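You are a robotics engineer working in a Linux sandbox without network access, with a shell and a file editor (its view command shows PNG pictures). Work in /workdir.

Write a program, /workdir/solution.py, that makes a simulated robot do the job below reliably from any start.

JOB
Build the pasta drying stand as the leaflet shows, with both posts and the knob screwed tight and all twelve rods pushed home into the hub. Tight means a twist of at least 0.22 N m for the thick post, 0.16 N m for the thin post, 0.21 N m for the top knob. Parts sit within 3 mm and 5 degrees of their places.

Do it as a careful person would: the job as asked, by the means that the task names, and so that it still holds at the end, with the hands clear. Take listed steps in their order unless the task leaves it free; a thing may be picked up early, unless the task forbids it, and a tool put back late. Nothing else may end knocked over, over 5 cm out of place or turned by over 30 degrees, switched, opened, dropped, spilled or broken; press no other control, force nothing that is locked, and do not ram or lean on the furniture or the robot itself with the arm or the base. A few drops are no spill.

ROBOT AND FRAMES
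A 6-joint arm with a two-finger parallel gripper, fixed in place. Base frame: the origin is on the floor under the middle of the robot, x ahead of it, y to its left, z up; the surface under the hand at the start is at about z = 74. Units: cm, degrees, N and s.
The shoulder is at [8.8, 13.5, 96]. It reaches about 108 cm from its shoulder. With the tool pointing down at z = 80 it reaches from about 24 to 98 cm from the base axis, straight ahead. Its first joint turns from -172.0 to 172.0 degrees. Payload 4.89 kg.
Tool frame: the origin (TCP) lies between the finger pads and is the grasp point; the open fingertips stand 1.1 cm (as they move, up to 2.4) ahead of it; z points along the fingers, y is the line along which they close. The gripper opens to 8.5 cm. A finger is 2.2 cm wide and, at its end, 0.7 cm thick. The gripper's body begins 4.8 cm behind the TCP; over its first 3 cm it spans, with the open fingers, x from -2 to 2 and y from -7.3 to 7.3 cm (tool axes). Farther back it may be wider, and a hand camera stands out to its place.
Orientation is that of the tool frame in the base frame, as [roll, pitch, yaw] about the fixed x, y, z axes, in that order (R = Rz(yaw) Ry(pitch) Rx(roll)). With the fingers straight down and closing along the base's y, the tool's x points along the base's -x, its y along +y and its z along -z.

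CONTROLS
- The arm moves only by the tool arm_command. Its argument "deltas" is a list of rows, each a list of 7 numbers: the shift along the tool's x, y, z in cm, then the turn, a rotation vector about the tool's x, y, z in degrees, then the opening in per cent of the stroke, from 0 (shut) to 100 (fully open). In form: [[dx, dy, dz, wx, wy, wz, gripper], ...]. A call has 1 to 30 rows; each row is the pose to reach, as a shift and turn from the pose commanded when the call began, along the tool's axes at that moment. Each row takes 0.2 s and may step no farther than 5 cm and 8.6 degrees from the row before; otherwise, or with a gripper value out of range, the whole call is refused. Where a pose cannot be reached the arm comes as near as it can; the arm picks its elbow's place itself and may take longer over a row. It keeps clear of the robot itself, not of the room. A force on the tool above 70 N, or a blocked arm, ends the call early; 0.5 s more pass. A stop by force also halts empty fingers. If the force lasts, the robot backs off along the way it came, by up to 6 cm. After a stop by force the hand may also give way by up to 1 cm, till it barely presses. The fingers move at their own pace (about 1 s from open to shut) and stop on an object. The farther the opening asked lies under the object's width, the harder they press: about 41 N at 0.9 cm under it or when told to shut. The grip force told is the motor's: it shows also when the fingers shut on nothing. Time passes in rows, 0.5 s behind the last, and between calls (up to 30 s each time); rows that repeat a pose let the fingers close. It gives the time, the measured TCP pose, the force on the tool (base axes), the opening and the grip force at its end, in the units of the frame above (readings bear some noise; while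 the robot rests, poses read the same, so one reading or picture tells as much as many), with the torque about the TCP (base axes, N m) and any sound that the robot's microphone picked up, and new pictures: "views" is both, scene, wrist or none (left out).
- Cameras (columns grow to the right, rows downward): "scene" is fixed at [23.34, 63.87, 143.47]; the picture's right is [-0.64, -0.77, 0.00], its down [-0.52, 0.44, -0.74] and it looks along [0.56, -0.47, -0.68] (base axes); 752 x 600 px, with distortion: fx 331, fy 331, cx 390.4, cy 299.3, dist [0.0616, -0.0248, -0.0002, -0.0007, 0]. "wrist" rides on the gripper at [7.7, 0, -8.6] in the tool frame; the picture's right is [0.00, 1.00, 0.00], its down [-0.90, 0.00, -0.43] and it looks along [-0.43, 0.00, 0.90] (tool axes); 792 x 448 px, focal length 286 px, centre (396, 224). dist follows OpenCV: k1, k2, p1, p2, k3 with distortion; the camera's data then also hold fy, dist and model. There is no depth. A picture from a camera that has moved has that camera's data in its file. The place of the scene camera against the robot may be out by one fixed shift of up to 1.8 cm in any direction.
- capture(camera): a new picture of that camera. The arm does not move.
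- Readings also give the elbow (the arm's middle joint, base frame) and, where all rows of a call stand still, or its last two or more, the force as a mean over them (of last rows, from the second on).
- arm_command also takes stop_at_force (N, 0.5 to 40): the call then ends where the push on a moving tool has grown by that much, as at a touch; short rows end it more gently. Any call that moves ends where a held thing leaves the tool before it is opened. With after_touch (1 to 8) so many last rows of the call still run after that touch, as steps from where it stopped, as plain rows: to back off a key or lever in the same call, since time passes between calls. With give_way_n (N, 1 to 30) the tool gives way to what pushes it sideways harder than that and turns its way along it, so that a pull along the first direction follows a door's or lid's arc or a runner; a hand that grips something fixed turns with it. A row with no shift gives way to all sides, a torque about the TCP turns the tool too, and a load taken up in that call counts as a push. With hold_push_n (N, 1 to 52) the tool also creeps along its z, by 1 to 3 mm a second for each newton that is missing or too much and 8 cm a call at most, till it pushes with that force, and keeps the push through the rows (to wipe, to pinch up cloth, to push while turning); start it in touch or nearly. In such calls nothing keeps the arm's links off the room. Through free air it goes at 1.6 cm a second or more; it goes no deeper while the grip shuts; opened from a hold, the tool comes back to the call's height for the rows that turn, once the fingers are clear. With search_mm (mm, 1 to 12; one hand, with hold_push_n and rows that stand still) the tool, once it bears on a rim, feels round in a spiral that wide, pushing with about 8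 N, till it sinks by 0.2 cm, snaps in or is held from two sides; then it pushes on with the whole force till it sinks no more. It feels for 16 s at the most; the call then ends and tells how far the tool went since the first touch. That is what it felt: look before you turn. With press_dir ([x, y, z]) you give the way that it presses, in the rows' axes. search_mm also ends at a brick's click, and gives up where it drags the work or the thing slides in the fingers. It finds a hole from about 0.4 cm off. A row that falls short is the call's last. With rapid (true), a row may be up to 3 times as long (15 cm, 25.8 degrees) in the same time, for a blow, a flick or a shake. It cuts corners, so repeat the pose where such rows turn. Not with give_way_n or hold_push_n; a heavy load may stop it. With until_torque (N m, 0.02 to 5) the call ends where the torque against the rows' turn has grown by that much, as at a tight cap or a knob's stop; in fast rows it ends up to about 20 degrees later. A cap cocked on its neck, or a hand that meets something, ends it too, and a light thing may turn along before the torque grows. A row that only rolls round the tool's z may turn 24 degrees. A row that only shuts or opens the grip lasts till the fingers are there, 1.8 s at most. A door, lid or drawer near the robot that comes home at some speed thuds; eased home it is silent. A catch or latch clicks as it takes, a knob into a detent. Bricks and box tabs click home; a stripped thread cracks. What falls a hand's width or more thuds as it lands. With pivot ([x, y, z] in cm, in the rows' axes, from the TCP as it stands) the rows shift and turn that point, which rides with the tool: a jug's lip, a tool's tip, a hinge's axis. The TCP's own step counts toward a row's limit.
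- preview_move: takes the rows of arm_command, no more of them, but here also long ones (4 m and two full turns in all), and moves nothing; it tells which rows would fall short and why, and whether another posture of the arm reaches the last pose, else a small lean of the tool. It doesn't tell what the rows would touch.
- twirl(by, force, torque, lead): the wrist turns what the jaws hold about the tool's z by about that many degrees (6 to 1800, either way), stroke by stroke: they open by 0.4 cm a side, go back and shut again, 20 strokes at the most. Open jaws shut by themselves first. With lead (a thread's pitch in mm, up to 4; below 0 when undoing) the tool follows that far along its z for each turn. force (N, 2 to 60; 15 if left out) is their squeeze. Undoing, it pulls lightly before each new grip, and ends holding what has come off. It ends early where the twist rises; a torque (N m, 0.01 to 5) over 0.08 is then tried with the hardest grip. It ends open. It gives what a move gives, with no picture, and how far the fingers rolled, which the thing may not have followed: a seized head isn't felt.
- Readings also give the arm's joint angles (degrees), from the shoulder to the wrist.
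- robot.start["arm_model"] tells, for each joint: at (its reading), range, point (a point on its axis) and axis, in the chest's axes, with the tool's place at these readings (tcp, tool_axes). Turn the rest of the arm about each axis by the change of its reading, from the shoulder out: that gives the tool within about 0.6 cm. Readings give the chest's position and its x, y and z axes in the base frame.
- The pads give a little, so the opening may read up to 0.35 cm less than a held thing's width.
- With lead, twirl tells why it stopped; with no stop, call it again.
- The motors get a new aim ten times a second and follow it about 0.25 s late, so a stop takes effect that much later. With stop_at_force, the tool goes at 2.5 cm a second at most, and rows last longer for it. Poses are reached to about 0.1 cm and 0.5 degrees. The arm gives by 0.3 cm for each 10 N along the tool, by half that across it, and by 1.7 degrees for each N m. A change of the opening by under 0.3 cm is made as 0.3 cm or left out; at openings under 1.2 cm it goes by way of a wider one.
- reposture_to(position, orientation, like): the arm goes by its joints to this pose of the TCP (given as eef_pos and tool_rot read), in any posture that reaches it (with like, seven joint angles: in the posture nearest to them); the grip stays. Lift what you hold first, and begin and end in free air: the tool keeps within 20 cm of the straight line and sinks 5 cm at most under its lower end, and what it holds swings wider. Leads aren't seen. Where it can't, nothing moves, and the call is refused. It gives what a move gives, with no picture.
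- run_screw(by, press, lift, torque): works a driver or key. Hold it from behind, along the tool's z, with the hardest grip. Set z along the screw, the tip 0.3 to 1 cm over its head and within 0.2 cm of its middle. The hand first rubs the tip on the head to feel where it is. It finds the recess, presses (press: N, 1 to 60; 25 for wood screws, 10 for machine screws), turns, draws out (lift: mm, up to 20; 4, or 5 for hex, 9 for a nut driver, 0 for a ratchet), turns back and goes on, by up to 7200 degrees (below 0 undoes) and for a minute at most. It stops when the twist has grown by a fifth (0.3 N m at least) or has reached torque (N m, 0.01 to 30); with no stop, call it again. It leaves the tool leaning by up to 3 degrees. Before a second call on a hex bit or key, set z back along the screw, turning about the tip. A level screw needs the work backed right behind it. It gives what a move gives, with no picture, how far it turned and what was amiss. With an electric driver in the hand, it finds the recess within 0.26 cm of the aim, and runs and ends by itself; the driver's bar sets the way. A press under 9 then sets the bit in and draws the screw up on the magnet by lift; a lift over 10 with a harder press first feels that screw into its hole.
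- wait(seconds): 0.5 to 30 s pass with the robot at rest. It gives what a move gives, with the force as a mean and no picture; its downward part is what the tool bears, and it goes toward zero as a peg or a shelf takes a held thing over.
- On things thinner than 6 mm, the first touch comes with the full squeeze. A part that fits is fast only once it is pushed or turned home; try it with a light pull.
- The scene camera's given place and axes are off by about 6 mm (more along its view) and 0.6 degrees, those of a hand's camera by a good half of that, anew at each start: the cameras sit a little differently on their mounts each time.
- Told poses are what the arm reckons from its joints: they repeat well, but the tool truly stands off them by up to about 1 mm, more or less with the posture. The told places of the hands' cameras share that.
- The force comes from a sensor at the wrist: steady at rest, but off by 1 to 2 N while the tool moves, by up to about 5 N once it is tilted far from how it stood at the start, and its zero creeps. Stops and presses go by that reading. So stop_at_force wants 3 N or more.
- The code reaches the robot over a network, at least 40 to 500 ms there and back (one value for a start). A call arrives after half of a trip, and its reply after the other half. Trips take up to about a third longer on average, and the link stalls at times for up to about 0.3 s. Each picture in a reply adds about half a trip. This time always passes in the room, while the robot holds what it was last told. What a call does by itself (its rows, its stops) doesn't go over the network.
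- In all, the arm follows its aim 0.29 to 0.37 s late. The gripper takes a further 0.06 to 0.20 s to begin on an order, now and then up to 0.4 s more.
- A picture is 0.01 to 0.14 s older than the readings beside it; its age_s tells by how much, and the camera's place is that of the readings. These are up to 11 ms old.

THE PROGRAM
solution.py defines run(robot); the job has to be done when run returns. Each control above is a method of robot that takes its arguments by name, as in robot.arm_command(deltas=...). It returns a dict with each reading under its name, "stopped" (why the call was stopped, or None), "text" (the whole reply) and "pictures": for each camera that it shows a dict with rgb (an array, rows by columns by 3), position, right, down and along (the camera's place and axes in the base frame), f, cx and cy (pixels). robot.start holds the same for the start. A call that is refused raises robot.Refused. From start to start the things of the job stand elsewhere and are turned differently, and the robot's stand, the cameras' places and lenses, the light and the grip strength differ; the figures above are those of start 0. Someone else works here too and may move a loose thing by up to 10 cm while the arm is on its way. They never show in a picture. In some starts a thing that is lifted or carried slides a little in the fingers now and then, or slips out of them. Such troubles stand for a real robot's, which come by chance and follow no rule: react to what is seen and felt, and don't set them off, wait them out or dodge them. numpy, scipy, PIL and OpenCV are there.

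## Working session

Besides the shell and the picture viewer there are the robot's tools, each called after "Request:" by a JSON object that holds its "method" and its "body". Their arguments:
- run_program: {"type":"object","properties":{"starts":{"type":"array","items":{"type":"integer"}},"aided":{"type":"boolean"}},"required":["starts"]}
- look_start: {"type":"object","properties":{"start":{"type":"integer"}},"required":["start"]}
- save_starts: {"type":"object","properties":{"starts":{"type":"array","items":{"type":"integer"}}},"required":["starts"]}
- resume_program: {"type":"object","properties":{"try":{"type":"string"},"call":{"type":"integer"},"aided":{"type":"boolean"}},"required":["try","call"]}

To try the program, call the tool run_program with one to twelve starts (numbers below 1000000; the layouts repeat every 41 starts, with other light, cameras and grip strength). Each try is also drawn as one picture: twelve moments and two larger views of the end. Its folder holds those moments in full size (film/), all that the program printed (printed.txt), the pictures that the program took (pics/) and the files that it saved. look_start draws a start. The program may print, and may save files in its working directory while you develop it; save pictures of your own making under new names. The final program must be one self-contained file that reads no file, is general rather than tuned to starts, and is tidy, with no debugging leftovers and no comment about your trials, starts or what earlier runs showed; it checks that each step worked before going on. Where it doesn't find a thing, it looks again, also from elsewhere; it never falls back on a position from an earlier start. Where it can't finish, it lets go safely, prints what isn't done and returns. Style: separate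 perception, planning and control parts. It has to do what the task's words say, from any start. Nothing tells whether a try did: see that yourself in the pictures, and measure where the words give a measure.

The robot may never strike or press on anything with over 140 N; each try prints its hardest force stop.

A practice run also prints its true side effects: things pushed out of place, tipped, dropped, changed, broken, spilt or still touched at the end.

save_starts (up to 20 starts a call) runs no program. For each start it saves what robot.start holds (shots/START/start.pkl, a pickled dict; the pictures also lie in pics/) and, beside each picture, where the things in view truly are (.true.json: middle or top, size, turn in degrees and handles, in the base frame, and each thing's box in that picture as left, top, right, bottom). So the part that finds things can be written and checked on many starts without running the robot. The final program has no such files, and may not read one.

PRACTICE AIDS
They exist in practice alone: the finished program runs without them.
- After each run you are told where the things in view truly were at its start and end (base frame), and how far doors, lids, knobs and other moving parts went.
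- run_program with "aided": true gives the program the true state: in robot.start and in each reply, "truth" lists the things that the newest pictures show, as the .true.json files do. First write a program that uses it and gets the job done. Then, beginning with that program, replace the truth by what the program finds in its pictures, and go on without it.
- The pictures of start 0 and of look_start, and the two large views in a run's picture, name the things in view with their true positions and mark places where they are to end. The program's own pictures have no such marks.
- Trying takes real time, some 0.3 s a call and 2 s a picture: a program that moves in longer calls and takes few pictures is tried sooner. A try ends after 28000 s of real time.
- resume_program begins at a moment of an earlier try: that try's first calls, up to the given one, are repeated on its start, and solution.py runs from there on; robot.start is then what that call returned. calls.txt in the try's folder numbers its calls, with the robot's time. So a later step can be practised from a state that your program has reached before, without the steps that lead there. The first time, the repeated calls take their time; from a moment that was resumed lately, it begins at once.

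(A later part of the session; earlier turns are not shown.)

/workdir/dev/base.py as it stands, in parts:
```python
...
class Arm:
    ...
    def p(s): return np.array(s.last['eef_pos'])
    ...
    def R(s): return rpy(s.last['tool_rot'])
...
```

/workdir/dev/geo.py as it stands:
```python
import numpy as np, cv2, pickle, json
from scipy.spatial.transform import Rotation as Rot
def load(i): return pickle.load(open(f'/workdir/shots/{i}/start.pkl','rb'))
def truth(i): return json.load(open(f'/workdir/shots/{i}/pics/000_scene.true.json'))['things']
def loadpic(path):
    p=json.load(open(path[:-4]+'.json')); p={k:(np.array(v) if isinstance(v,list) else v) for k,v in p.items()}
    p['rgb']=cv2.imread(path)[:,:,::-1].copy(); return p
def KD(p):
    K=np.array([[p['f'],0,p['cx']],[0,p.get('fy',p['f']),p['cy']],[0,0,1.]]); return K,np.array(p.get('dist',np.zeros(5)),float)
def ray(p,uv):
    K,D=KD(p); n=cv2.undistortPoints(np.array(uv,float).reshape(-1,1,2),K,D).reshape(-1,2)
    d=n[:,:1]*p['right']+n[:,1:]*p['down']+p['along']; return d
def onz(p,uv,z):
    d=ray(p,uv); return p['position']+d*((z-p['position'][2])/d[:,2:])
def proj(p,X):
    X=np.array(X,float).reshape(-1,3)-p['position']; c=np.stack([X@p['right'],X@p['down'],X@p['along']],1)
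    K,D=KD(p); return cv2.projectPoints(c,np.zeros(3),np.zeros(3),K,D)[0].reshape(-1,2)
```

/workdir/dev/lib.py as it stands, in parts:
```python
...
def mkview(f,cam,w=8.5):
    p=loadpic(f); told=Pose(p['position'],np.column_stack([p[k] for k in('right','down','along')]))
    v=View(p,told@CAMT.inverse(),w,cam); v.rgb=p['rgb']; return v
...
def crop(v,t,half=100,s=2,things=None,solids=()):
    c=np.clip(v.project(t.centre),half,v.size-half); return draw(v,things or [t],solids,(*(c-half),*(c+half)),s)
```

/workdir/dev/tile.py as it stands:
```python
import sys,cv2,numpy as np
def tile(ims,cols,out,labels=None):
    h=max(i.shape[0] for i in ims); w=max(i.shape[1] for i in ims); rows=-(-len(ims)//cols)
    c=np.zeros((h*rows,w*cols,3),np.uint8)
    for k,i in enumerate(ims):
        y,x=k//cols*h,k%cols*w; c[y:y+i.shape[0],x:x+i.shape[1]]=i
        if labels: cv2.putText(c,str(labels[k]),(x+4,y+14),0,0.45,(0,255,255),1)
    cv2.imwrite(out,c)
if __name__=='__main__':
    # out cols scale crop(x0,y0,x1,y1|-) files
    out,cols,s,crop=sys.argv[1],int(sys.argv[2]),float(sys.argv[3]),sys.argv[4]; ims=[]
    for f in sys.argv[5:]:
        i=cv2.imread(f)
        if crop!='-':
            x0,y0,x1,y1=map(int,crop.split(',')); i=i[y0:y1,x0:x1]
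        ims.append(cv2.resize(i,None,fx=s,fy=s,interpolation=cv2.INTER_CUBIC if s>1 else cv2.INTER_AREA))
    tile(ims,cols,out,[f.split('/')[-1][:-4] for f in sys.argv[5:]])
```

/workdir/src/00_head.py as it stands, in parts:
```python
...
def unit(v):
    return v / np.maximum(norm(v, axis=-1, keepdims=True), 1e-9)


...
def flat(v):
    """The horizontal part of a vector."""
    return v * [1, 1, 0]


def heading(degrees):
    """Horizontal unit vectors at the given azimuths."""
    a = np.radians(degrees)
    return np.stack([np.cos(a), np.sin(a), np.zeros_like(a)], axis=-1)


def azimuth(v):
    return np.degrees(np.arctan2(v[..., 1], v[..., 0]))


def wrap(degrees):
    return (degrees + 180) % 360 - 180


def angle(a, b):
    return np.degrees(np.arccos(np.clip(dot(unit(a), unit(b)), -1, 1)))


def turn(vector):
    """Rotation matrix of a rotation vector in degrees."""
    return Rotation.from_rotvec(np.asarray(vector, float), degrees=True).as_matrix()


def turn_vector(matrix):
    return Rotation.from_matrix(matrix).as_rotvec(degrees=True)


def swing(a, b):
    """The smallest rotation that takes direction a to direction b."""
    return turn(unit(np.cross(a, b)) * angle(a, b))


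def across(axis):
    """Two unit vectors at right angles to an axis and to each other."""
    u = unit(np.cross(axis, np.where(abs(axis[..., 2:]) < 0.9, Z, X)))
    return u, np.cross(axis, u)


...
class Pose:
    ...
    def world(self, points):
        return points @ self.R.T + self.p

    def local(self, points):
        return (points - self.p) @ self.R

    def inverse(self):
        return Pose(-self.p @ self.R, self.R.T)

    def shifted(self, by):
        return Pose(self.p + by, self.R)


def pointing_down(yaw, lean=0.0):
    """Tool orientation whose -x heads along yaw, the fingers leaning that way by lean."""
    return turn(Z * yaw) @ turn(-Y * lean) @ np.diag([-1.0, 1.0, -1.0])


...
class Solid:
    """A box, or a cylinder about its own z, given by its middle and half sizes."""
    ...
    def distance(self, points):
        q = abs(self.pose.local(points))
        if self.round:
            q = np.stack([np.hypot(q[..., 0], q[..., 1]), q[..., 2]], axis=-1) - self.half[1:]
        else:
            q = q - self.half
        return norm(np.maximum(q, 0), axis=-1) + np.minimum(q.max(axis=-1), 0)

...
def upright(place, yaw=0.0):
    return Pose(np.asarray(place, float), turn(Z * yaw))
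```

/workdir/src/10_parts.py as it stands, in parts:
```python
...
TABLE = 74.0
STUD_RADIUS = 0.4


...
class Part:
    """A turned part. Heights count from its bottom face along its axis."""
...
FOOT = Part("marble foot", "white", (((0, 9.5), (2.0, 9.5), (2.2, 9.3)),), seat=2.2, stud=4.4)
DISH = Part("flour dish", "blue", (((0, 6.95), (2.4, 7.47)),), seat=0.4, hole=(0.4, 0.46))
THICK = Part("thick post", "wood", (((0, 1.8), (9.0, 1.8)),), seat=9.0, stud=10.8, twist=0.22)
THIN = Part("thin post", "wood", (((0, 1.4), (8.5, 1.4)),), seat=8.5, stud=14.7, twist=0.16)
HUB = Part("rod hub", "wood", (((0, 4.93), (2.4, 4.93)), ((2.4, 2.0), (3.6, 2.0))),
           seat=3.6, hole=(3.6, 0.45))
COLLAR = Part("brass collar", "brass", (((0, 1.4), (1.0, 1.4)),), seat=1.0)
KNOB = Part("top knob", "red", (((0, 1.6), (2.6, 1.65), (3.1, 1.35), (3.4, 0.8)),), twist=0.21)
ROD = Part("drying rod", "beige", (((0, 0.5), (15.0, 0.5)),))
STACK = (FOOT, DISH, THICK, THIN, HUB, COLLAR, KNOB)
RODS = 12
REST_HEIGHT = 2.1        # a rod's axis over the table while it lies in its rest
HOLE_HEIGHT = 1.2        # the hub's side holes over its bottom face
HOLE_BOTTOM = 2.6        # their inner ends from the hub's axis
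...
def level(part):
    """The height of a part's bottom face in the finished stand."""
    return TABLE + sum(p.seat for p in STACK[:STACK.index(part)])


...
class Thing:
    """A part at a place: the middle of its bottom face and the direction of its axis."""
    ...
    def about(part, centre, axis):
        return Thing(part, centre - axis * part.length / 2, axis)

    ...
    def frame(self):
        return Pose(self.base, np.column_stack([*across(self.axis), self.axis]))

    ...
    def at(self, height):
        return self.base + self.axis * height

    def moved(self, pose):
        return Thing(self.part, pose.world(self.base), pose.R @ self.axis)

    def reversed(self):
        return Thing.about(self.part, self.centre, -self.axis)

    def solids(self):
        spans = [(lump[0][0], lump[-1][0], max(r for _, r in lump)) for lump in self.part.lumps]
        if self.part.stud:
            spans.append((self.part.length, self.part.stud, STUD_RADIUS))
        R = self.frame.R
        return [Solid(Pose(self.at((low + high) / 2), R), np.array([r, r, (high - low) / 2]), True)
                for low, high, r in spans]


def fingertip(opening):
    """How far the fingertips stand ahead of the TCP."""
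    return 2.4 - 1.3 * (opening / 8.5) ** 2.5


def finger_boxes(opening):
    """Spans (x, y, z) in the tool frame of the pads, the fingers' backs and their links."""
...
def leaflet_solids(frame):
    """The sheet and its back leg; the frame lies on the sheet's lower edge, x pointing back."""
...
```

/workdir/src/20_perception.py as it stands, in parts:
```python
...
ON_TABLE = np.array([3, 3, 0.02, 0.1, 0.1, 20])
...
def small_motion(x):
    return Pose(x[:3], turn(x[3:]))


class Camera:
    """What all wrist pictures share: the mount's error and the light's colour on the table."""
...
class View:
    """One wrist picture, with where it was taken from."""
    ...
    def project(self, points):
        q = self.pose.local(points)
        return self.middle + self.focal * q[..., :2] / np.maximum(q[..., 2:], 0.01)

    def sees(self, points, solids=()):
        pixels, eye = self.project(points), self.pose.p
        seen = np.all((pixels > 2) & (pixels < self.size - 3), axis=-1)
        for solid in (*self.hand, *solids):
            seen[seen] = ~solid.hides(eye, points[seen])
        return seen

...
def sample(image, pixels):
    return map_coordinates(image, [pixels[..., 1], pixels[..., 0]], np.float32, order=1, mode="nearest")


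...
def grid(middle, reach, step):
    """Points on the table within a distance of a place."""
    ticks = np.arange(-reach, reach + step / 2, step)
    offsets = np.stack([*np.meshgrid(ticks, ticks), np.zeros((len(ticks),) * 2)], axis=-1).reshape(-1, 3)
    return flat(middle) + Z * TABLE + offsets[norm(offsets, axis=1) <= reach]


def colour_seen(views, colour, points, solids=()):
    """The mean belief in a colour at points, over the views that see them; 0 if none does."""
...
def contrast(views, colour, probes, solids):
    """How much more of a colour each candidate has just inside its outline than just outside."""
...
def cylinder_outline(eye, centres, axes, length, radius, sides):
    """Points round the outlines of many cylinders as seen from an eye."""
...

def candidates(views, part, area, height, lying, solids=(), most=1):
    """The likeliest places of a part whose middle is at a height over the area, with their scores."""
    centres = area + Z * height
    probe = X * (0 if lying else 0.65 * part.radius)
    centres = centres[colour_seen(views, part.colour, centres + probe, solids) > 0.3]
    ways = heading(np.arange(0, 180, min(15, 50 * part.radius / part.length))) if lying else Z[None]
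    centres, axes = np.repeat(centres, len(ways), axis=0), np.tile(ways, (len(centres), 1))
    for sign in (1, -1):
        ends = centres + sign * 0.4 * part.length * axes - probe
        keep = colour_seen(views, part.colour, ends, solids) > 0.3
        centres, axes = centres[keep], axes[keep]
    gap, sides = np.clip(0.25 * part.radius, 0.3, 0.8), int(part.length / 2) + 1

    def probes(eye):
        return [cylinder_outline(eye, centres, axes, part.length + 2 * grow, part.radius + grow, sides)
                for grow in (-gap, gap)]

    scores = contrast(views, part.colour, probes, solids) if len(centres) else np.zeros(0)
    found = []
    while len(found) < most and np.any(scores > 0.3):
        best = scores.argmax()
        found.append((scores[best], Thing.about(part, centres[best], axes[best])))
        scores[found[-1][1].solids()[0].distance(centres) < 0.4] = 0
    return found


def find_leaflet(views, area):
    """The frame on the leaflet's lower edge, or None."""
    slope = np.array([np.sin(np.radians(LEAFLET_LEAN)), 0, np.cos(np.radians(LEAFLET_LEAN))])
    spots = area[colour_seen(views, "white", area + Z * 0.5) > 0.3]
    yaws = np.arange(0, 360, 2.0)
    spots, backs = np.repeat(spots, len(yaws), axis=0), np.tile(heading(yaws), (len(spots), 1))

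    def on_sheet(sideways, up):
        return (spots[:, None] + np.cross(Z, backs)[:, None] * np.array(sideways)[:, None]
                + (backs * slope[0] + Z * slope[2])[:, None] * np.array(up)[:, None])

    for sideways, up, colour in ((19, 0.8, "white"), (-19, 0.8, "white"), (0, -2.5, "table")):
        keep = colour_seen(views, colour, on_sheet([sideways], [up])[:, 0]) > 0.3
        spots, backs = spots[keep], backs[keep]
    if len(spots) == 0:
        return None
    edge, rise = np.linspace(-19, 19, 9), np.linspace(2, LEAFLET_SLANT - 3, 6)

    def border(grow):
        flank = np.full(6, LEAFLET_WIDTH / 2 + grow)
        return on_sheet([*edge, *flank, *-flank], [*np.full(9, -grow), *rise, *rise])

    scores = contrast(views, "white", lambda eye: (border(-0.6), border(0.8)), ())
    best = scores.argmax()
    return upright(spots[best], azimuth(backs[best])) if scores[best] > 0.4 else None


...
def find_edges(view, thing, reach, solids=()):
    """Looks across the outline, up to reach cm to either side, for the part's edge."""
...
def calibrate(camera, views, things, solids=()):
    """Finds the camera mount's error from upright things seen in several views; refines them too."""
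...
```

View /workdir/dev/a.png

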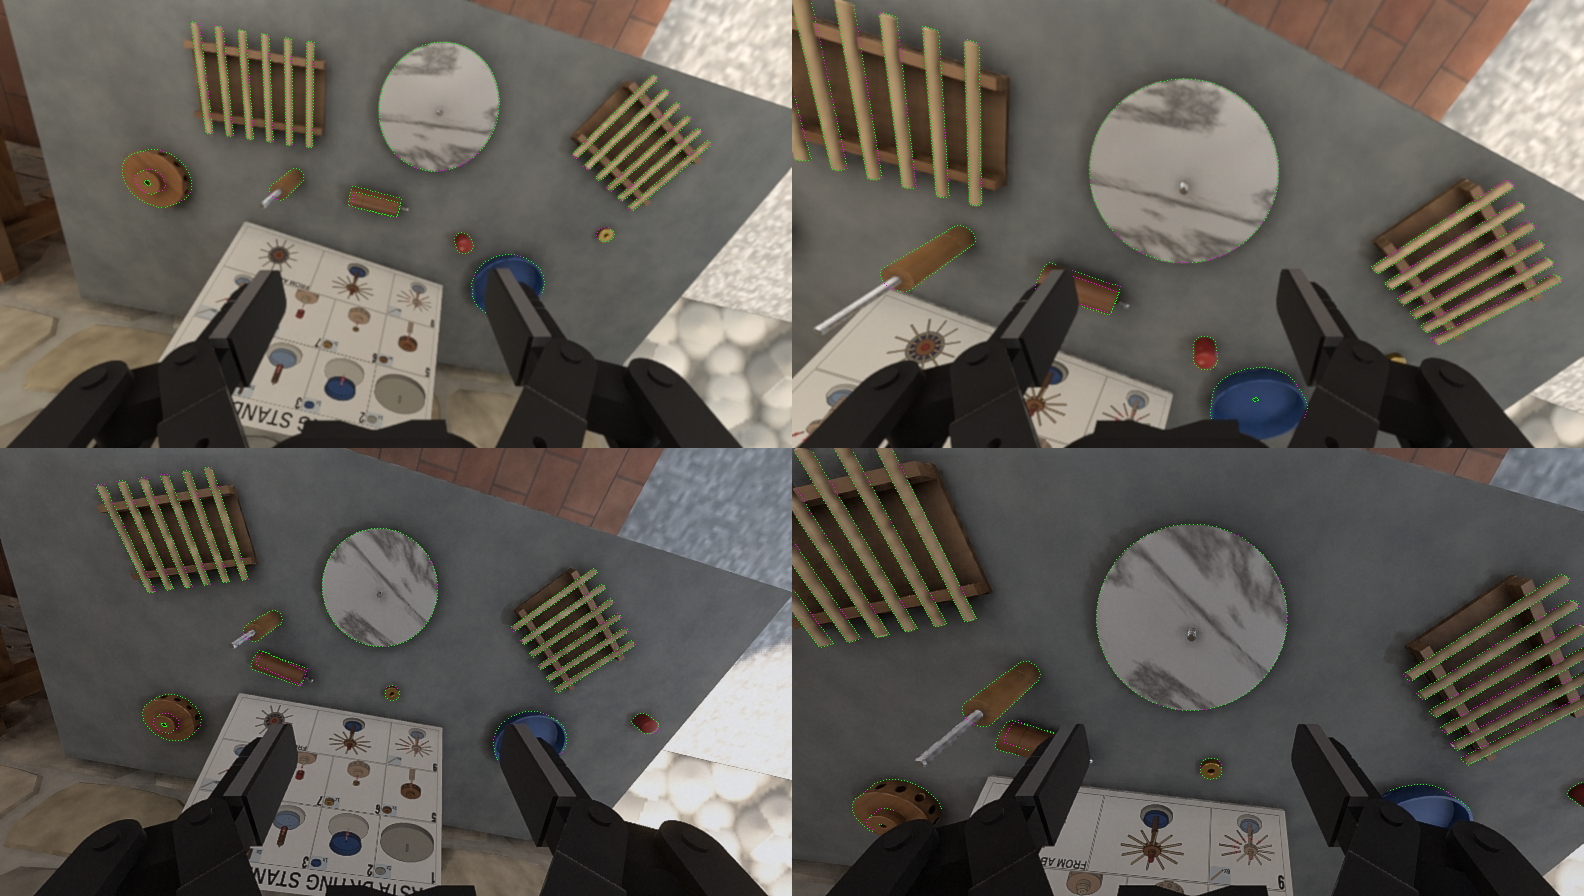

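```bash
cd /workdir/dev; cat > t2.py <<'E'
from lib import *
ims=[]
for s in (0,1,2,3,5,6,7,8):
    t0=time.time(); cam=Camera(); fs=sorted(glob.glob(f'../runs/019_start{s}/pics/*wrist.png'))[1:]
    V=[mkview(f,cam) for f in fs]; cam.tint=np.median([v.table[1:] for v in V],0); V=[mkview(f,cam) for f in fs]
    foot=candidates(V[:3],FOOT,grid(X*50,90,1.),1.1,False)[0][1]
    foot,=calibrate(cam,V,[foot]); lf=find_leaflet(V[:7],grid(foot.base,50,1.)); S=leaflet_solids(lf)
    tk=np.arange(-100,100.1,1.); P=np.stack([*np.meshgrid(tk,tk),np.zeros((len(tk),)*2)],-1)+foot.base
    m=colour_seen(V,'table',P,S)
    b=cv2.morphologyEx((m>0.7).astype(np.uint8),cv2.MORPH_OPEN,np.ones((5,5)))
    n,lab,st,_=cv2.connectedComponentsWithStats(b); k=1+st[1:,4].argmax(); r=cv2.minAreaRect(np.argwhere(lab==k)[:,::-1].astype(np.float32))
    print(s,cam.error,np.array(r[0])-100+foot.base[:2],np.array(r[1]),round(r[2],1),'leaflet',lf.p,azimuth(lf.R[:,0]).round())
    im=cv2.cvtColor((m*255).astype(np.uint8),cv2.COLOR_GRAY2BGR); cv2.polylines(im,[cv2.boxPoints(r).astype(np.int32)],True,(0,0,255),1); ims.append(cv2.resize(im,None,fx=1.6,fy=1.6))
tile(ims,4,'a.png')
E
python3 t2.py
```

```text
0 [ 0.44  0.2  -0.    0.    0.06  0.46] [ 68.22 -32.88] [129.82  72.5 ] 44.6 leaflet [ 69.78 -46.98  74.  ] -52.0
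1 [-0.05  0.28 -0.58  0.23  0.13  0.2 ] [ 75.83 -33.5 ] [128.69  71.42] 45.0 leaflet [ 86.08 -41.75  74.  ] -48.0
2 [-0.38  0.17 -0.23 -0.22  0.32 -0.02] [ 68.55 -33.2 ] [128.69  70.71] 45.0 leaflet [ 82.55 -40.2   74.  ] -46.0
3 [-0.03  0.17 -0.09 -0.05  0.25 -0.02] [ 71.87 -29.04] [130.11  72.12] 45.0 leaflet [ 75.37 -44.54  74.  ] -50.0
5 [ 0.11 -0.33 -0.14  0.02 -0.07  0.03] [ 68.32 -39.64] [129.4   72.12] 45.0 leaflet [ 72.57 -56.39  74.  ] -46.0
6 [-0.02  0.11 -0.61  0.26 -0.27  0.21] [ 62.1  -33.35] [129.4   71.42] 45.0 leaflet [ 73.1  -41.85  74.  ] -42.0
7 [-0.06 -0.08  0.18  0.01 -0.06 -0.1 ] [ 68.64 -40.1 ] [128.69  71.42] 45.0 leaflet [ 69.89 -49.35  74.  ] -42.0
8 [-0.15 -0.06 -0.81 -0.07 -0.06 -0.06] [ 61.74 -39.62] [130.11  72.12] 45.0 leaflet [ 63.24 -56.12  74.  ] -44.0
```

View /workdir/dev/a.png

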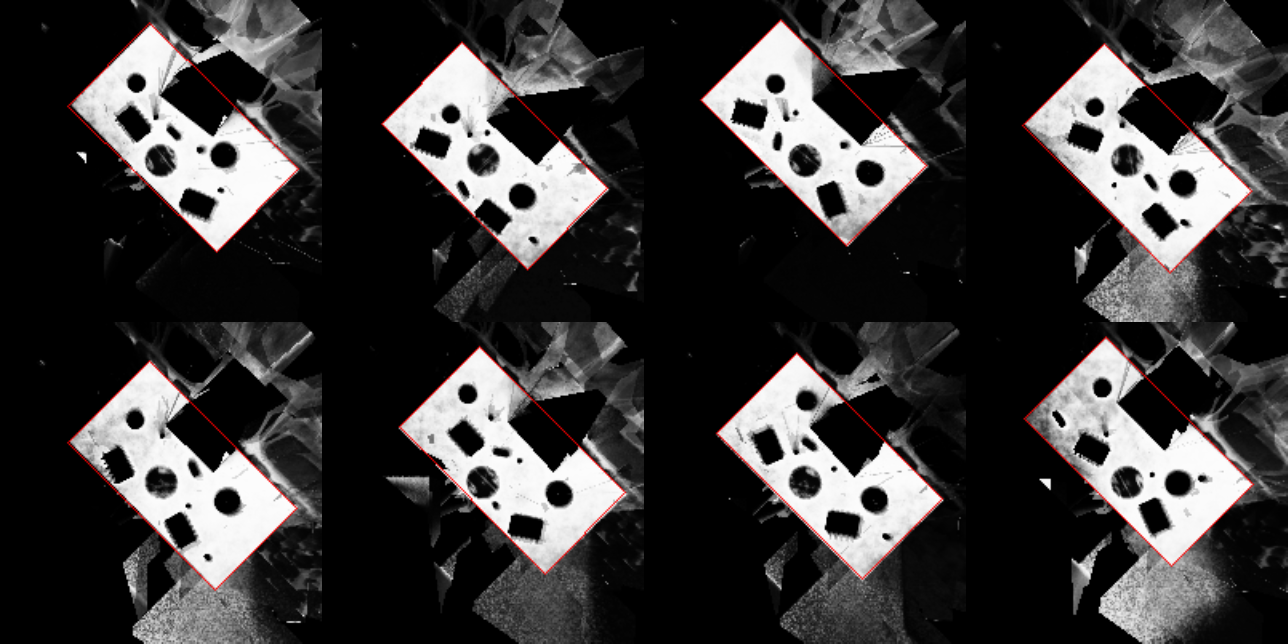

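```bash
cd /workdir; for r in 012 013 014 017; do echo "== $r"; sed -n '/^def run/,$p' runs/${r}_start4/solution.py | cut -c1-220 | head -42; done
```

```text
== 012
def run(robot):
    a=Arm(robot,5.4); F=np.array([63.45,-42.94,76.2])
    p=np.array([F[0],F[1],85.3])
    a.go(p,down(-39),hold=1); a.go(g=0,hold=3,views='wrist'); a.show('grip'); tr(a.last,'thick post')
    for d,n,ut in [(2,10,None),(2,10,0.3),(2,10,0.4),(2,10,0.5),(2,10,0.6),(2,10,0.8),(-2,10,0.1),(-2,10,0.2),(-2,10,0.3),(-2,10,0.4)]:
        kw={'until_torque':ut} if ut else {}
        a.last=robot.arm_command(deltas=[[0,0,0,0,0,d*(i+1),0] for i in range(n)],views='wrist',**kw); a.show(str((d,ut))); tr(a.last,'thick post')
        if ut: robot.wait(seconds=1)
== 013
def run(robot):
    a=Arm(robot,5.4); F=np.array([63.46,-42.94,76.2])
    a.go(a.p+Z*12); R=down(-54); c=np.array([58.24,-70.01,0])
    a.go(c+Z*97,R,g=4.2); a.go(c+Z*85,R,hold=1); a.go(c+Z*82.5,R,step=0.3,stop_at_force=3,views='wrist'); a.show('palm')
    z=a.p[2]+0.15
    a.go(c+Z*z,R); a.go(g=0,hold=3,views='wrist'); a.show('grip')
    a.go(c+Z*(z+17),R); R=down(-39); p=np.array([F[0],F[1],z+11.6])
    a.go(p+Z*5,R); a.go(p+Z*2.3,R,hold=1,views='both'); a.show('over'); tr(a.last,'thin post')
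    a.go(p,R,step=0.25,stop_at_force=4,views='wrist'); a.show('touch'); tr(a.last,'thin post')
    spin(a,F,2.8,7)
    a.go(g=0,hold=2,views='wrist'); tr(a.last,'thin post','thick post','marble foot')
    for i in range(5):
        a.last=robot.arm_command(deltas=[[0,0,0,0,0,2*(i+1),0] for i in range(2)],views='none'); a.show('t')
    a.go(g=4,hold=2,views='wrist'); tr(a.last,'thin post','thick post','marble foot')
== 014
def run(robot):
    a=Arm(robot,4.2); F=np.array([63.47,-42.95,0])
    a.go(a.p+Z*12); R=down(-60); c=np.array([41.78,-69.29,0])
    a.go(c+Z*100,R,g=5.6); a.go(c+Z*82,R,hold=1); a.go(c+Z*78.85,R,step=1,stop_at_force=5); a.go(g=0,hold=2,views='wrist'); a.show('grip')
    a.go(c+Z*109,R); R=down(-47.6); p=F+Z*(78.85+21.1)
    a.go(p+Z*9,R); a.go(p+Z*6.7,R,hold=1,views='both'); a.show('over'); tr(a.last,'rod hub')
    a.go(p-Z*0.4,R,step=0.5,stop_at_force=4,views='wrist'); a.show('touch'); tr(a.last,'rod hub')
    a.go(g=5.6,hold=2); a.go(a.p+Z*9)
    R=down(-10,30); c=np.array([104.44,-16.45,74.5]); p=c+Z*0.25-R[:,2]*2.33
    a.go([80,-20,106],down(-10,15),g=4.4); a.go(p+Z*4,R,hold=1); a.go(p,R,step=1,stop_at_force=5,views='wrist'); a.show('at'); a.go(g=0,hold=2,views='wrist'); a.show('grip'); off=a.p-c
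    a.go(p+Z*8,R); Q=rv([0,0,-27]); R=Q@R; p=F+Z*99.2+Q@off
    a.go([80,-25,106],R); a.go(p+Z*5,R); a.go(p+Z*3.0,R,hold=1,views='both'); a.show('over'); tr(a.last,'brass collar')
    a.go(p-Z*0.4,R,step=0.4,stop_at_force=4,views='wrist'); a.show('touch'); tr(a.last,'brass collar')
    a.go(g=4.4,hold=2); a.go(a.p+Z*9)
    R=down(-25); c=np.array([73.26,-29.2,0])
    a.go(c+Z*110,R,g=4.8); a.go(c+Z*82,R,hold=1); a.go(c+Z*77.2,R,step=1,stop_at_force=5); a.go(g=0,hold=2,views='wrist'); a.show('grip')
    a.go(c+Z*110,R); R=down(-39); p=F+Z*(77.2+25.7)
    a.go(p+Z*6,R); a.go(p+Z*2.2,R,hold=1,views='both'); a.show('over'); tr(a.last,'top knob')
    a.go(p,R,step=0.25,stop_at_force=4,views='wrist'); a.show('touch')
    spin(a,F,3.2,8)
    a.go(g=0,hold=2)
    for i in range(5):
        a.last=robot.arm_command(deltas=[[0,0,0,0,0,2*(i+1),0] for i in range(2)],views='none'); a.show('t')
    a.go(g=4.8,hold=2); a.go(a.p+Z*8,views='both'); tr(a.last,'rod hub','top knob','marble foot','brass collar')
== 017
def run(robot):
    a=Arm(robot,2.2); F=np.array([63.48,-42.95,0])
    a.go(F+Z*110,down(-50))
    for c,phi,steps in [([41.9,-48.1,0],141,True),([39.3,-49.9,0],-129,False)]:
        c=np.array(c)+hd(-55)*2.5; R=down(-55)
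        a.go(c+Z*108,R,g=2.2); a.go(c+Z*81,R,hold=1); a.go(c+Z*77.5,R,step=1,stop_at_force=5); a.go(g=0,hold=2,views='wrist'); a.show('grip')
        a.go(c+Z*108,R); R=down(phi+180); u=hd(phi); P=lambda r:F+u*(r+5)+Z*96.7
        a.go(P(7)+Z*10,R); a.go(P(6),R,hold=1); a.go(P(5.5),R,hold=1,views='wrist'); a.show('front')
        if steps:
            for i in range(14):
                a.last=robot.arm_command(deltas=[[-0.125,0,0,0,0,0,0],[-0.25,0,0,0,0,0,0]],views='none'); l=a.last
                print(round((a.p-F)@u-5,2),l['force'],l['torque'],[x for x in l['text'].split('\n') if 'sound' in x or 'click' in x])
                if np.array(l['force'])@u>11: break
        else:
            a.go(P(1.5),R,step=0.25,stop_at_force=11); a.show('push'); print((a.p-F)@u-5)
        a.go(g=2.2,hold=2,views='wrist'); a.go(a.p+Z*12,views='both')
        for t in a.last['truth']:
            if t['centre'][2]>90 or t['name']=='marble foot': print(t['name'],t['centre'],t['yaw'],t['tilt'],np.linalg.norm((t['centre']-F)[:2]).round(2))
```

```bash
cd /workdir/dev; cat > t3.py <<'E'
from lib import *
cam=Camera(); cam.error=np.array([-0.255,0.1,0.65,-0.05,0,0.0])
F=lambda r,n:f'../runs/{r:03d}_start4/pics/{n:03d}_wrist.png'
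cam.tint=mkview(F(4,8),cam).table[1:]
HAND=np.array([1,.03,1,.3,10,.3]); ims=[]
def test(part,start,ref,others,w,slack=HAND):
    v=mkview(F(*ref),cam,w); t,s=fit([v],start,ON_TABLE); h=t.moved(v.tool.inverse()); print(part.name,'table',t.centre,round(s,2),'hand',h.centre,np.degrees(h.axis).round(1))
    for o in [ref]+others:
        v=mkview(F(*o),cam,w); t,s=fit([v],h.moved(v.tool),slack,frame=v.tool.shifted(v.tool.R[:,2]*1.3)); g=t.moved(v.tool.inverse()); print('    ',o,round(s,2),g.centre-h.centre,np.degrees(g.axis-h.axis).round(1))
    ims.append(crop(v,t,130,1.5))
test(DISH,Thing(DISH,np.array([92.9,-23.6,74]),Z),(6,4),[(6,5),(6,9)],.47,np.array([1,.3,1,3,10,5]))
v=mkview(F(8,25),cam); test(THICK,Thing.about(THICK,np.array([51.4,-22.8,75.8])-heading(62.)*.3,heading(62.)),(8,25),[(8,27),(8,31)],3.6)
test(THIN,Thing(THIN,np.array([57.9,-70.6,74]),Z),(13,63),[(13,65),(13,69),(13,70)],2.8)
test(HUB,Thing(HUB,np.array([41.8,-69.3,74]),Z),(14,97),[(14,100),(14,101)],3.7)
test(COLLAR,Thing(COLLAR,np.array([104.4,-16.4,74]),Z),(14,106),[(14,107),(14,112),(14,113)],2.8)
test(KNOB,Thing(KNOB,np.array([73.1,-29.8,74]),Z),(14,119),[(14,123),(14,124)],3.25)
for ref,o in(((17,157),[(17,161),(17,177)]),((17,182),[(17,186),(17,188)])):
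    v=mkview(F(*ref),cam); c=v.tool.p.copy(); c[2]=76.1; test(ROD,Thing.about(ROD,c,unit(flat(v.tool.R[:,0]))),ref,o,.96)
tile(ims,4,'a.png')
E
python3 t3.py
```

```text
flour dish table [ 92.74 -23.96  75.21] 0.91 hand [-0.32  6.83  3.47] [  0.2  12.4 -55.9]
     (6, 4) 0.94 [-0.01 -0.01 -0.09] [ 0.1 -1.1 -0.2]
     (6, 5) 0.93 [-0.01 -0.01 -0.09] [ 0.1 -1.2 -0.2]
     (6, 9) 0.92 [-0.01 -0.01 -0.1 ] [ 0.1 -1.3 -0.3]
thick post table [ 51.17 -22.23  75.79] 0.81 hand [ 1.5  -0.04  2.65] [-40.7   0.5 -40.3]
     (8, 25) 0.93 [-0.12  0.02  0.1 ] [ 0. -0. -0.]
     (8, 27) 0.85 [-0.11  0.04  0.11] [ 0.3 -0.1 -0.3]
     (8, 31) 0.8 [-0.14  0.04  0.16] [-0.6 -0.1  0.6]
thin post table [ 58.19 -69.99  78.24] 0.76 hand [0.02 0.07 5.64] [  0.2  -0.1 -57.3]
     (13, 63) 0.77 [-0.11 -0.    0.12] [0.3 0.  0. ]
     (13, 65) 0.77 [-0.12 -0.07  0.37] [-0.4  0.4  0. ]
     (13, 69) 0.69 [-0.07 -0.07  0.31] [-0.2  0.3  0. ]
     (13, 70) 0.62 [ 0.15 -0.04  0.37] [-5.3  0.1  0.2]
rod hub table [ 41.75 -69.3   75.2 ] 0.86 hand [0.   0.02 3.61] [  0.1  -0.  -57.3]
     (14, 97) 0.85 [ 0.  0. -0.] [-0. -0.  0.]
     (14, 100) 0.8 [-0.01 -0.    0.02] [-0.1  0.   0. ]
     (14, 101) 0.79 [ 0.   -0.01  0.03] [0.2 0.  0. ]
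brass collar table [104.5  -16.51  74.49] 1.0 hand [ 0.07 -0.04  2.56] [-28.5   0.2 -49.7]
     (14, 106) 0.98 [-0.2  -0.    0.35] [ 0.2 -0.  -0.1]
     (14, 107) 0.98 [-0.25  0.03  0.42] [ 0.6 -0.1 -0.3]
     (14, 112) 1.0 [-0.21  0.04  0.35] [-0.  -0.1  0. ]
     (14, 113) 0.85 [-0.23  0.03  0.39] [ 0.4 -0.1 -0.2]
top knob table [ 73.27 -29.21  75.69] 0.93 hand [-0.01  0.01  1.43] [  0.2   0.  -57.3]
     (14, 119) 0.97 [-0.14  0.01  0.21] [-1.6  0.   0. ]
     (14, 123) 0.83 [-0.12  0.01  0.22] [-0.9  0.   0. ]
     (14, 124) 0.81 [ 0.39  0.   -0.3 ] [11.   0.   1.1]
drying rod table [ 42.91 -49.66  76.1 ] 0.7 hand [0.65 0.02 1.35] [57.3 -0.1  0. ]
     (17, 157) 0.72 [0.24 0.   0.06] [ 0.  -0.  -0.4]
     (17, 161) 0.7 [-0.02  0.    0.03] [-0.   0.1  0.2]
     (17, 177) 0.51 [ 0.24 -0.02  0.37] [-0.1  0.2  2.5]
drying rod table [ 40.44 -51.51  76.1 ] 0.7 hand [0.52 0.02 1.43] [57.3 -0.1  0.3]
     (17, 182) 0.74 [0.26 0.   0.07] [ 0.  -0.  -0.3]
     (17, 186) 0.73 [0.04 0.   0.09] [-0.   0.1  0.6]
     (17, 188) 0.59 [-0.09 -0.    0.26] [-0.1  0.2  3.4]
```

View /workdir/dev/a.png

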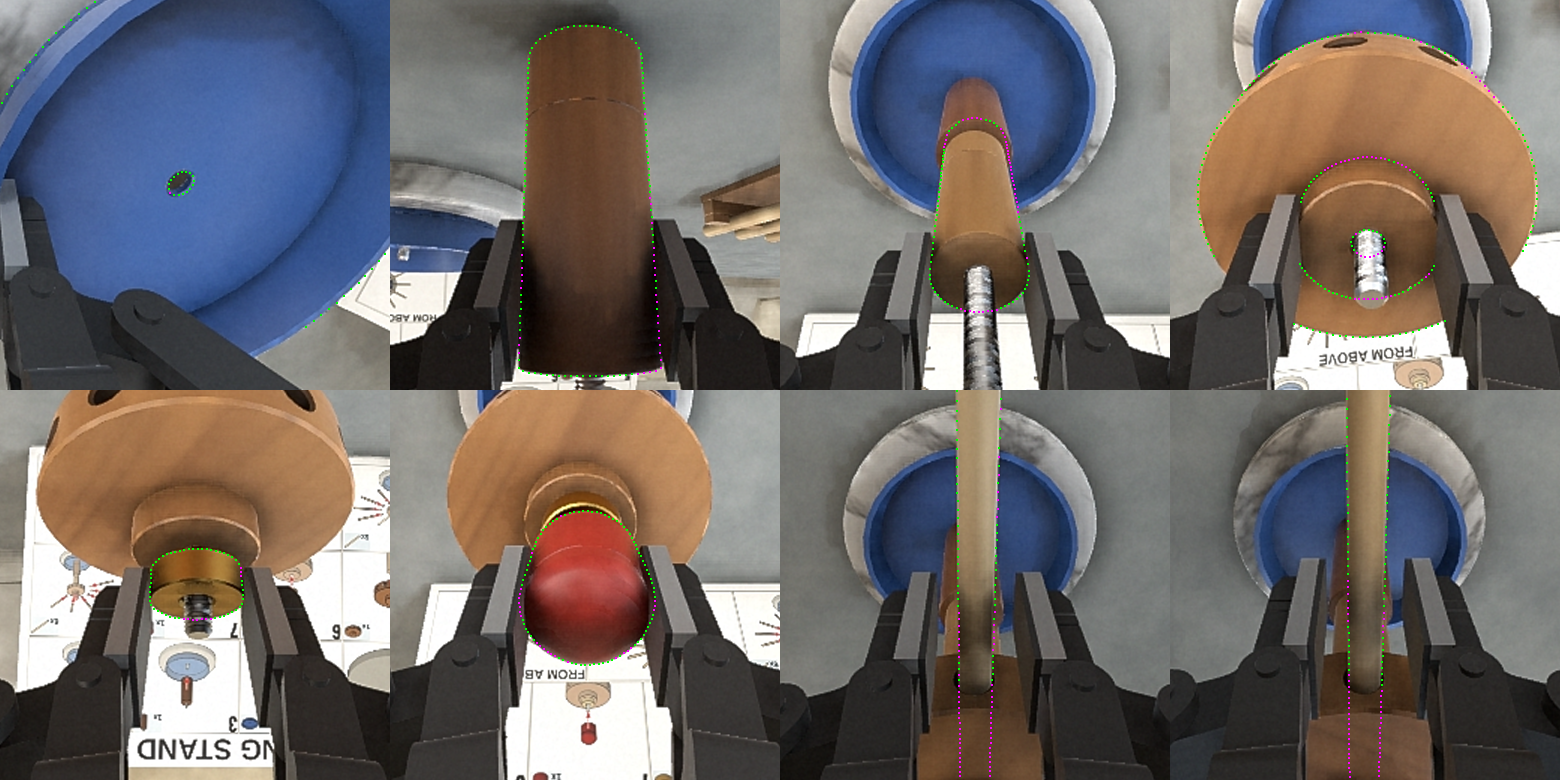

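```bash
cd /workdir/dev; cat > t4.py <<'E'
from lib import *
from scipy.optimize import least_squares
cam=Camera(); cam.error=np.array([-0.255,0.1,0.65,-0.05,0,0.0])
F=lambda r,n:f'../runs/{r:03d}_start4/pics/{n:03d}_wrist.png'
cam.tint=mkview(F(4,8),cam).table[1:]
V=[mkview(F(*a),cam,w) for a,w in(((5,30),8.5),((5,32),8.5),((5,35),8.5),((4,25),8.5),((14,119),3.25),((8,21),8.5),((6,5),.5))]
def part(x):
    a=np.radians([-15,0,15,30,45,60,75,90]); return replace(KNOB,lumps=(((0,x[0]),*[(x[1]+x[3]*np.sin(t),x[2]*np.cos(t)+1e-3) for t in a]),))
t=fit(V,Thing(KNOB,np.array([73.26,-29.2,74]),Z),ON_TABLE)[0]
from scipy.optimize import minimize
def cost(x):
    th=Thing(part(x),t.base+[x[4],x[5],0],Z); E=[find_edges(v,th,0.25) for v in V[:5]]; o=np.concatenate([e.offsets for e in E]); return np.mean(np.log1p((o/0.6)**2))
r=minimize(cost,[1.5,1.8,1.65,1.6,0,0],method='Powell',options=dict(xtol=.01,ftol=.005)); x=r.x; print(x,r.fun)
th=Thing(part(x),t.base+[x[4],x[5],0],Z)
tile([crop(v,th,55,3) for v in V],4,'a.png')
E
python3 t4.py
```

```text
[ 1.57  2.73  1.61 -0.35 -0.02  0.01] 0.5845129206093146
```

View /workdir/dev/a.png

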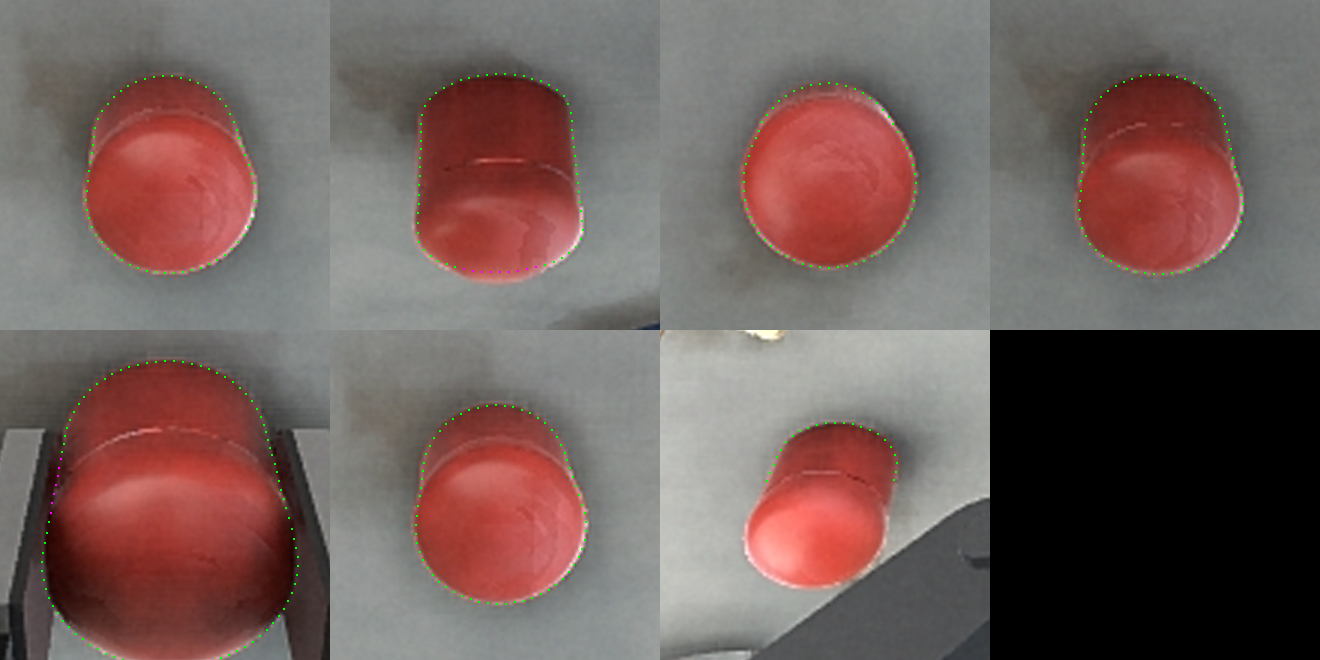

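```bash
cd /workdir/src
python3 - <<'E'
import re
s=open('10_parts.py').read()
s=s.replace('''KNOB = Part("top knob", "red", (((0, 1.6), (2.6, 1.65), (3.1, 1.35), (3.4, 0.8)),), twist=0.21)''',
'''KNOB = Part("top knob", "red",
            (((0, 1.57), (2.4, 1.63), (2.75, 1.53), (3.05, 1.22), (3.3, 0.7), (3.4, 0.1)),), twist=0.21)''')
s=s.replace('''STUD_RADIUS = 0.4
''','''TABLE_SIZE = (72.0, 130.0)
STUD_RADIUS = 0.4
PITCH = 0.125
''')
s=s.replace('''    def solids(self):
        spans''','''    def apart(self, other):
        """The greater of the distances between the two things' ends."""
        return max(norm(self.at(h) - other.at(h)) for h in (0, self.part.length))

    def shell(self):
        """Points spread over the surface."""
        circle = heading(np.arange(0, 360, 15 if self.part.radius > 3 else 60))
        return np.vstack([s.pose.world(circle * s.half[0] + Z * h) for s in self.solids()
                          for h in np.linspace(-s.half[2], s.half[2], int(s.half[2]) + 2)])

    def solids(self):
        spans''')
open('10_parts.py','w').write(s)

s=open('20_perception.py').read()
s=s.replace('''def candidates(views, part, area, height, lying, solids=(), most=1):
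    """The likeliest places of a part whose middle is at a height over the area, with their scores."""
''','''def likeness(views, part, centres, axes, solids=()):
    """How well the pictures show the part at each of many places."""
    gap, sides = np.clip(0.25 * part.radius, 0.3, 0.8), int(part.length / 2) + 1

    def probes(eye):
        return [cylinder_outline(eye, centres, axes, part.length + 2 * grow, part.radius + grow, sides)
                for grow in (-gap, gap)]

    return contrast(views, part.colour, probes, solids) if len(centres) else np.zeros(0)


def candidates(views, part, area, height, lying, solids=(), most=1):
    """The likeliest places of a part whose middle is at a height over the area."""
''')
a=s.index("    gap, sides = np.clip(0.25 * part.radius, 0.3, 0.8), int(part.length / 2) + 1\n\n    def probes(eye):",s.index('def candidates'))
b=s.index("def find_leaflet")
s=s[:a]+'''    scores, found = likeness(views, part, centres, axes, solids), []
    while len(found) < most and np.any(scores > 0.35):
        best = scores.argmax()
        found.append(Thing.about(part, centres[best], axes[best]))
        scores[found[-1].solids()[0].distance(centres) < 0.4] = 0
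    return found


def find_table(views, near):
    """The frame in the middle of the table top, x pointing away from the robot."""
    ticks = np.arange(-130, 131.0)
    cells = np.stack([*np.meshgrid(ticks, ticks, indexing="ij"), np.zeros((len(ticks),) * 2)], axis=-1)
    middle = flat(near) + Z * TABLE
    top = colour_seen(views, "table", cells + middle).astype(np.float32)
    size, best = np.array(TABLE_SIZE[::-1], int), (-np.inf, None)
    for yaw in azimuth(near) + np.arange(-60, 60, 1.0):
        turned = sample(top, (cells @ turn(Z * yaw).T)[..., 1::-1] - ticks[0])
        inner, whole, outer = (cv2.boxFilter(turned, -1, tuple(map(int, size + grow)), normalize=False)
                               for grow in (-5, 1, 7))
        score = (whole - inner) - (outer - whole)
        cell = np.unravel_index(score.argmax(), score.shape)
        best = max(best, (score[cell], upright(upright(middle, yaw).world(cells[cell]), yaw)), key=lambda b: b[0])
    return best[1]


'''+s[b:]
s+='''def stud_contrast(views, thing, solids=()):
    """How strongly something stands out where the thing's stud should be."""
    spots = thing.base + thing.axis * np.linspace(thing.part.length + 0.3, thing.part.stud - 0.2, 8)[:, None]
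    side, strengths = across(thing.axis)[0], [0.0]
    for view in views:
        seen = spots[view.sees(spots, [*solids, thing.solids()[0]])]
        lines = sample(view.signal[..., 0], view.project(seen[:, None] + side * np.arange(-0.7, 0.8, 0.1)[:, None]))
        strengths.extend(abs(np.diff(lines, 2)).sum(axis=1))
    return np.mean(strengths)


def right_way_round(views, thing, solids=()):
    """Tells the top end of a lying part from its bottom."""
    both = (thing, thing.reversed())
    if thing.part.stud:
        return max(both, key=lambda t: stud_contrast(views, t, solids))
    if thing.part is KNOB:
        return max((fit(views, t, ON_TABLE, solids, reach=0.5) for t in both), key=lambda f: f[1])[0]
    return thing


def find_parts(views, part, area, solids=(), most=1):
    """Looks for loose parts in every way that they can rest on the table."""
    stances = [(part.length / 2, False)] if part is not ROD else [(REST_HEIGHT, True)]
    if part.radius < 2:
        stances.append((part.radius, True))
    fits = [fit(views, guess, ON_TABLE, solids) for height, lying in stances
            for guess in candidates(views, part, area, height, lying, solids, most + 1)]
    found = []
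    for thing, support in sorted(fits, key=lambda f: -f[1]):
        if support > 0.55 and all(other.solids()[0].distance(thing.centre) > 1.2 for other in found):
            found.append(right_way_round(views, thing, solids) if thing.lying else thing)
    return found[:most]


def hole_phase(views, hub, solids=()):
    """The azimuth of one of the hub's side holes, from the dark spots round its rim; or None."""
    angles, wave = np.arange(0, 360, 0.5), 0
    ways = heading(angles)
    for view in views:
        spots = hub.base + ways * HUB.radius + Z * (HOLE_HEIGHT + np.array([-0.25, 0, 0.25]))[:, None, None]
        tone = sample(view.tones[..., 0], view.project(spots)).mean(axis=0)
        tone = tone - gaussian_filter1d(tone, 30, mode="wrap")
        aside = wrap(angles - azimuth(view.pose.p - hub.base))
        window = np.cos(np.radians(2 * aside)) ** 2 * (abs(aside) < 45) * view.sees(spots[1], solids)
        wave -= np.sum(window * tone * np.exp(1j * np.radians(RODS * angles))) / max(window.sum(), 30)
    return np.degrees(np.angle(wave)) / RODS if abs(wave) > 0.1 * len(views) else None


'''
open('20_perception.py','w').write(s)
E
cat > 30_planning.py <<'E'
# =============================================================================
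# Planning
# =============================================================================

BASE_AXIS, SHOULDER_HEIGHT = np.array([6.0, 0.0, 0.0]), 96.0
UPPER_ARM, FOREARM, WRIST_OFFSET, WRIST_LINK, HAND = 42.5, 39.2, 13.4, 10.0, 24.2
ROLL_LIMIT = 168.0
STANDOFF = 9.0           # the hand looks at a part from this far behind its grasp
HOVER = 1.2              # a held part waits this far before its stud or hole


def wrist_axes(places, pointing):
    """The wrist's centre, the normal of the arm's plane and the direction of the last wrist link."""
    centre = places - HAND * pointing
    reach = np.maximum(norm(flat(centre - BASE_AXIS), axis=-1), WRIST_OFFSET)
    left = heading(azimuth(centre - BASE_AXIS) - np.degrees(np.arcsin(WRIST_OFFSET / reach)) + 90)
    return centre, left, unit(np.cross(pointing, left))


def roll_of(places, turns):
    """The angle of the arm's last joint."""
    link, front = wrist_axes(places, turns[..., 2])[2], -turns[..., 0]
    return np.degrees(np.arctan2(dot(np.cross(link, front), turns[..., 2]), dot(link, front)))


def rolled(places, pointing, roll):
    """Tool orientations with the fingers pointing a given way and the last joint at a given angle."""
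    link, a = wrist_axes(places, pointing)[2], np.radians(roll)[..., None]
    x = -link * np.cos(a) - np.cross(pointing, link) * np.sin(a)
    return np.stack([x, np.cross(pointing, x), pointing], axis=-1)


def arm_spheres(places, turns):
    """Spheres that cover the arm's links at tool poses, their radii, and which poses are in reach."""
    pointing = turns[..., 2]
    centre, left, link = wrist_axes(places, pointing)
    shoulder = BASE_AXIS + Z * SHOULDER_HEIGHT
    wrist = centre - WRIST_LINK * link - WRIST_OFFSET * left
    span = norm(wrist - shoulder, axis=-1, keepdims=True)
    way = (wrist - shoulder) / span
    foot = (span ** 2 + UPPER_ARM ** 2 - FOREARM ** 2) / (2 * span)
    elbow = shoulder + way * foot + np.cross(way, left) * np.sqrt(np.maximum(UPPER_ARM ** 2 - foot ** 2, 0))
    reached = ((span[:, 0] < UPPER_ARM + FOREARM - 0.45) & (span[:, 0] > 22) & (abs(dot(pointing, left)) < 0.85)
               & (abs(roll_of(places, turns)) <= ROLL_LIMIT))
    links = [((shoulder + elbow) / 2 + 13.5 * left, elbow + 13.5 * left, 4, 6.5),
             (elbow + 8 * left, elbow, 2, 6.8), (elbow, wrist, 9, 5.0),
             (wrist - 1.5 * left, centre - WRIST_LINK * link, 4, 5.2),
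             (centre - (WRIST_LINK + 2) * link, centre, 4, 5.0),
             (centre - 2 * pointing, places - 9.5 * pointing, 6, 4.7)]
    spheres = np.stack([a + (b - a) * t for a, b, n, _ in links for t in np.linspace(0, 1, n)], axis=1)
    return spheres, np.concatenate([np.full(n, r) for _, _, n, r in links]), reached


def hand_spheres(opening):
    """Spheres in the tool frame that cover the fingers and the camera, and their radii."""
    points, radii = [np.array([8.2, 0, -9.7]), np.array([4.5, 0, -11.5])], [3.9, 3.0]
    for spans in finger_boxes(opening):
        ticks = [np.linspace(low, high, int((high - low) / 1.6) + 2) for low, high in spans]
        corners = list(product(*ticks))
        points += corners
        radii += [0.0 if spans[0][1] < 1.5 else 0.6] * len(corners)
    return np.array(points), np.array(radii)


def clearance(places, turns, opening, solids, load=None):
    """The least gap between the robot, with what it holds, and the solids; -9 where out of reach."""
    spheres, radii, reached = arm_spheres(places, turns)
    points, sizes = hand_spheres(opening)
    if load is not None:
        shell = load.shell()
        points, sizes = np.vstack([points, shell]), np.append(sizes, np.zeros(len(shell)))
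    gaps = np.full(len(places), 9.0)
    hand = places[:, None] + points @ np.swapaxes(turns, 1, 2)
    for centres, margins in ((spheres, radii), (hand, sizes)):
        middle = centres.mean(axis=1)
        extent = norm(centres - middle[:, None], axis=-1).max(axis=1) + margins.max() + 3
        for solid in solids:
            near = reached & (solid.distance(middle) < extent)
            if near.any():
                gaps[near] = np.minimum(gaps[near], (solid.distance(centres[near]) - margins).min(axis=1))
        gaps[(centres[..., 2] - margins).min(axis=1) < TABLE + 0.05] = -1
    return np.where(reached, gaps, -9.0)


def unpack(poses):
    return np.array([pose.p for pose in poses]), np.array([pose.R for pose in poses])


def between(start, goal, step, degrees=7.5):
    """Poses along a straight line, start left out, on which the last joint keeps within its range."""
    first, last = roll_of(*unpack([start, goal]))
    count = int(np.ceil(max(norm(goal.p - start.p) / step, 1)))
    while True:
        t = np.linspace(0, 1, count + 1)
        places = start.p + (goal.p - start.p) * t[:, None]
        pointing = unit(start.R[:, 2] + (goal.R[:, 2] - start.R[:, 2]) * t[:, None])
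        turns = rolled(places, pointing, first + (last - first) * t)
        widest = norm(turn_vector(np.swapaxes(turns[:-1], 1, 2) @ turns[1:]), axis=1).max()
        if widest <= degrees or count > 200:
            return [Pose(*pose) for pose in zip(places[1:], turns[1:])]
        count = max(count + 1, int(count * widest / degrees))


def route(start, goal, opening, solids, load=None):
    """The corners of a short, low way clear of the solids, the goal last; or None."""
    ends = clearance(*unpack([start, goal]), opening, solids, load)
    if ends[1] < -2:
        return None

    def free(a, b):
        places, turns = unpack(between(a, b, 1.2, 5))
        need = np.min([np.minimum(gap - 0.15 + 0.2 * norm(places - end.p, axis=1), 2.0)
                       for gap, end in zip(ends, (start, goal))], axis=0)
        return np.all(clearance(places, turns, opening, solids, load) >= need)

    def vias(end):
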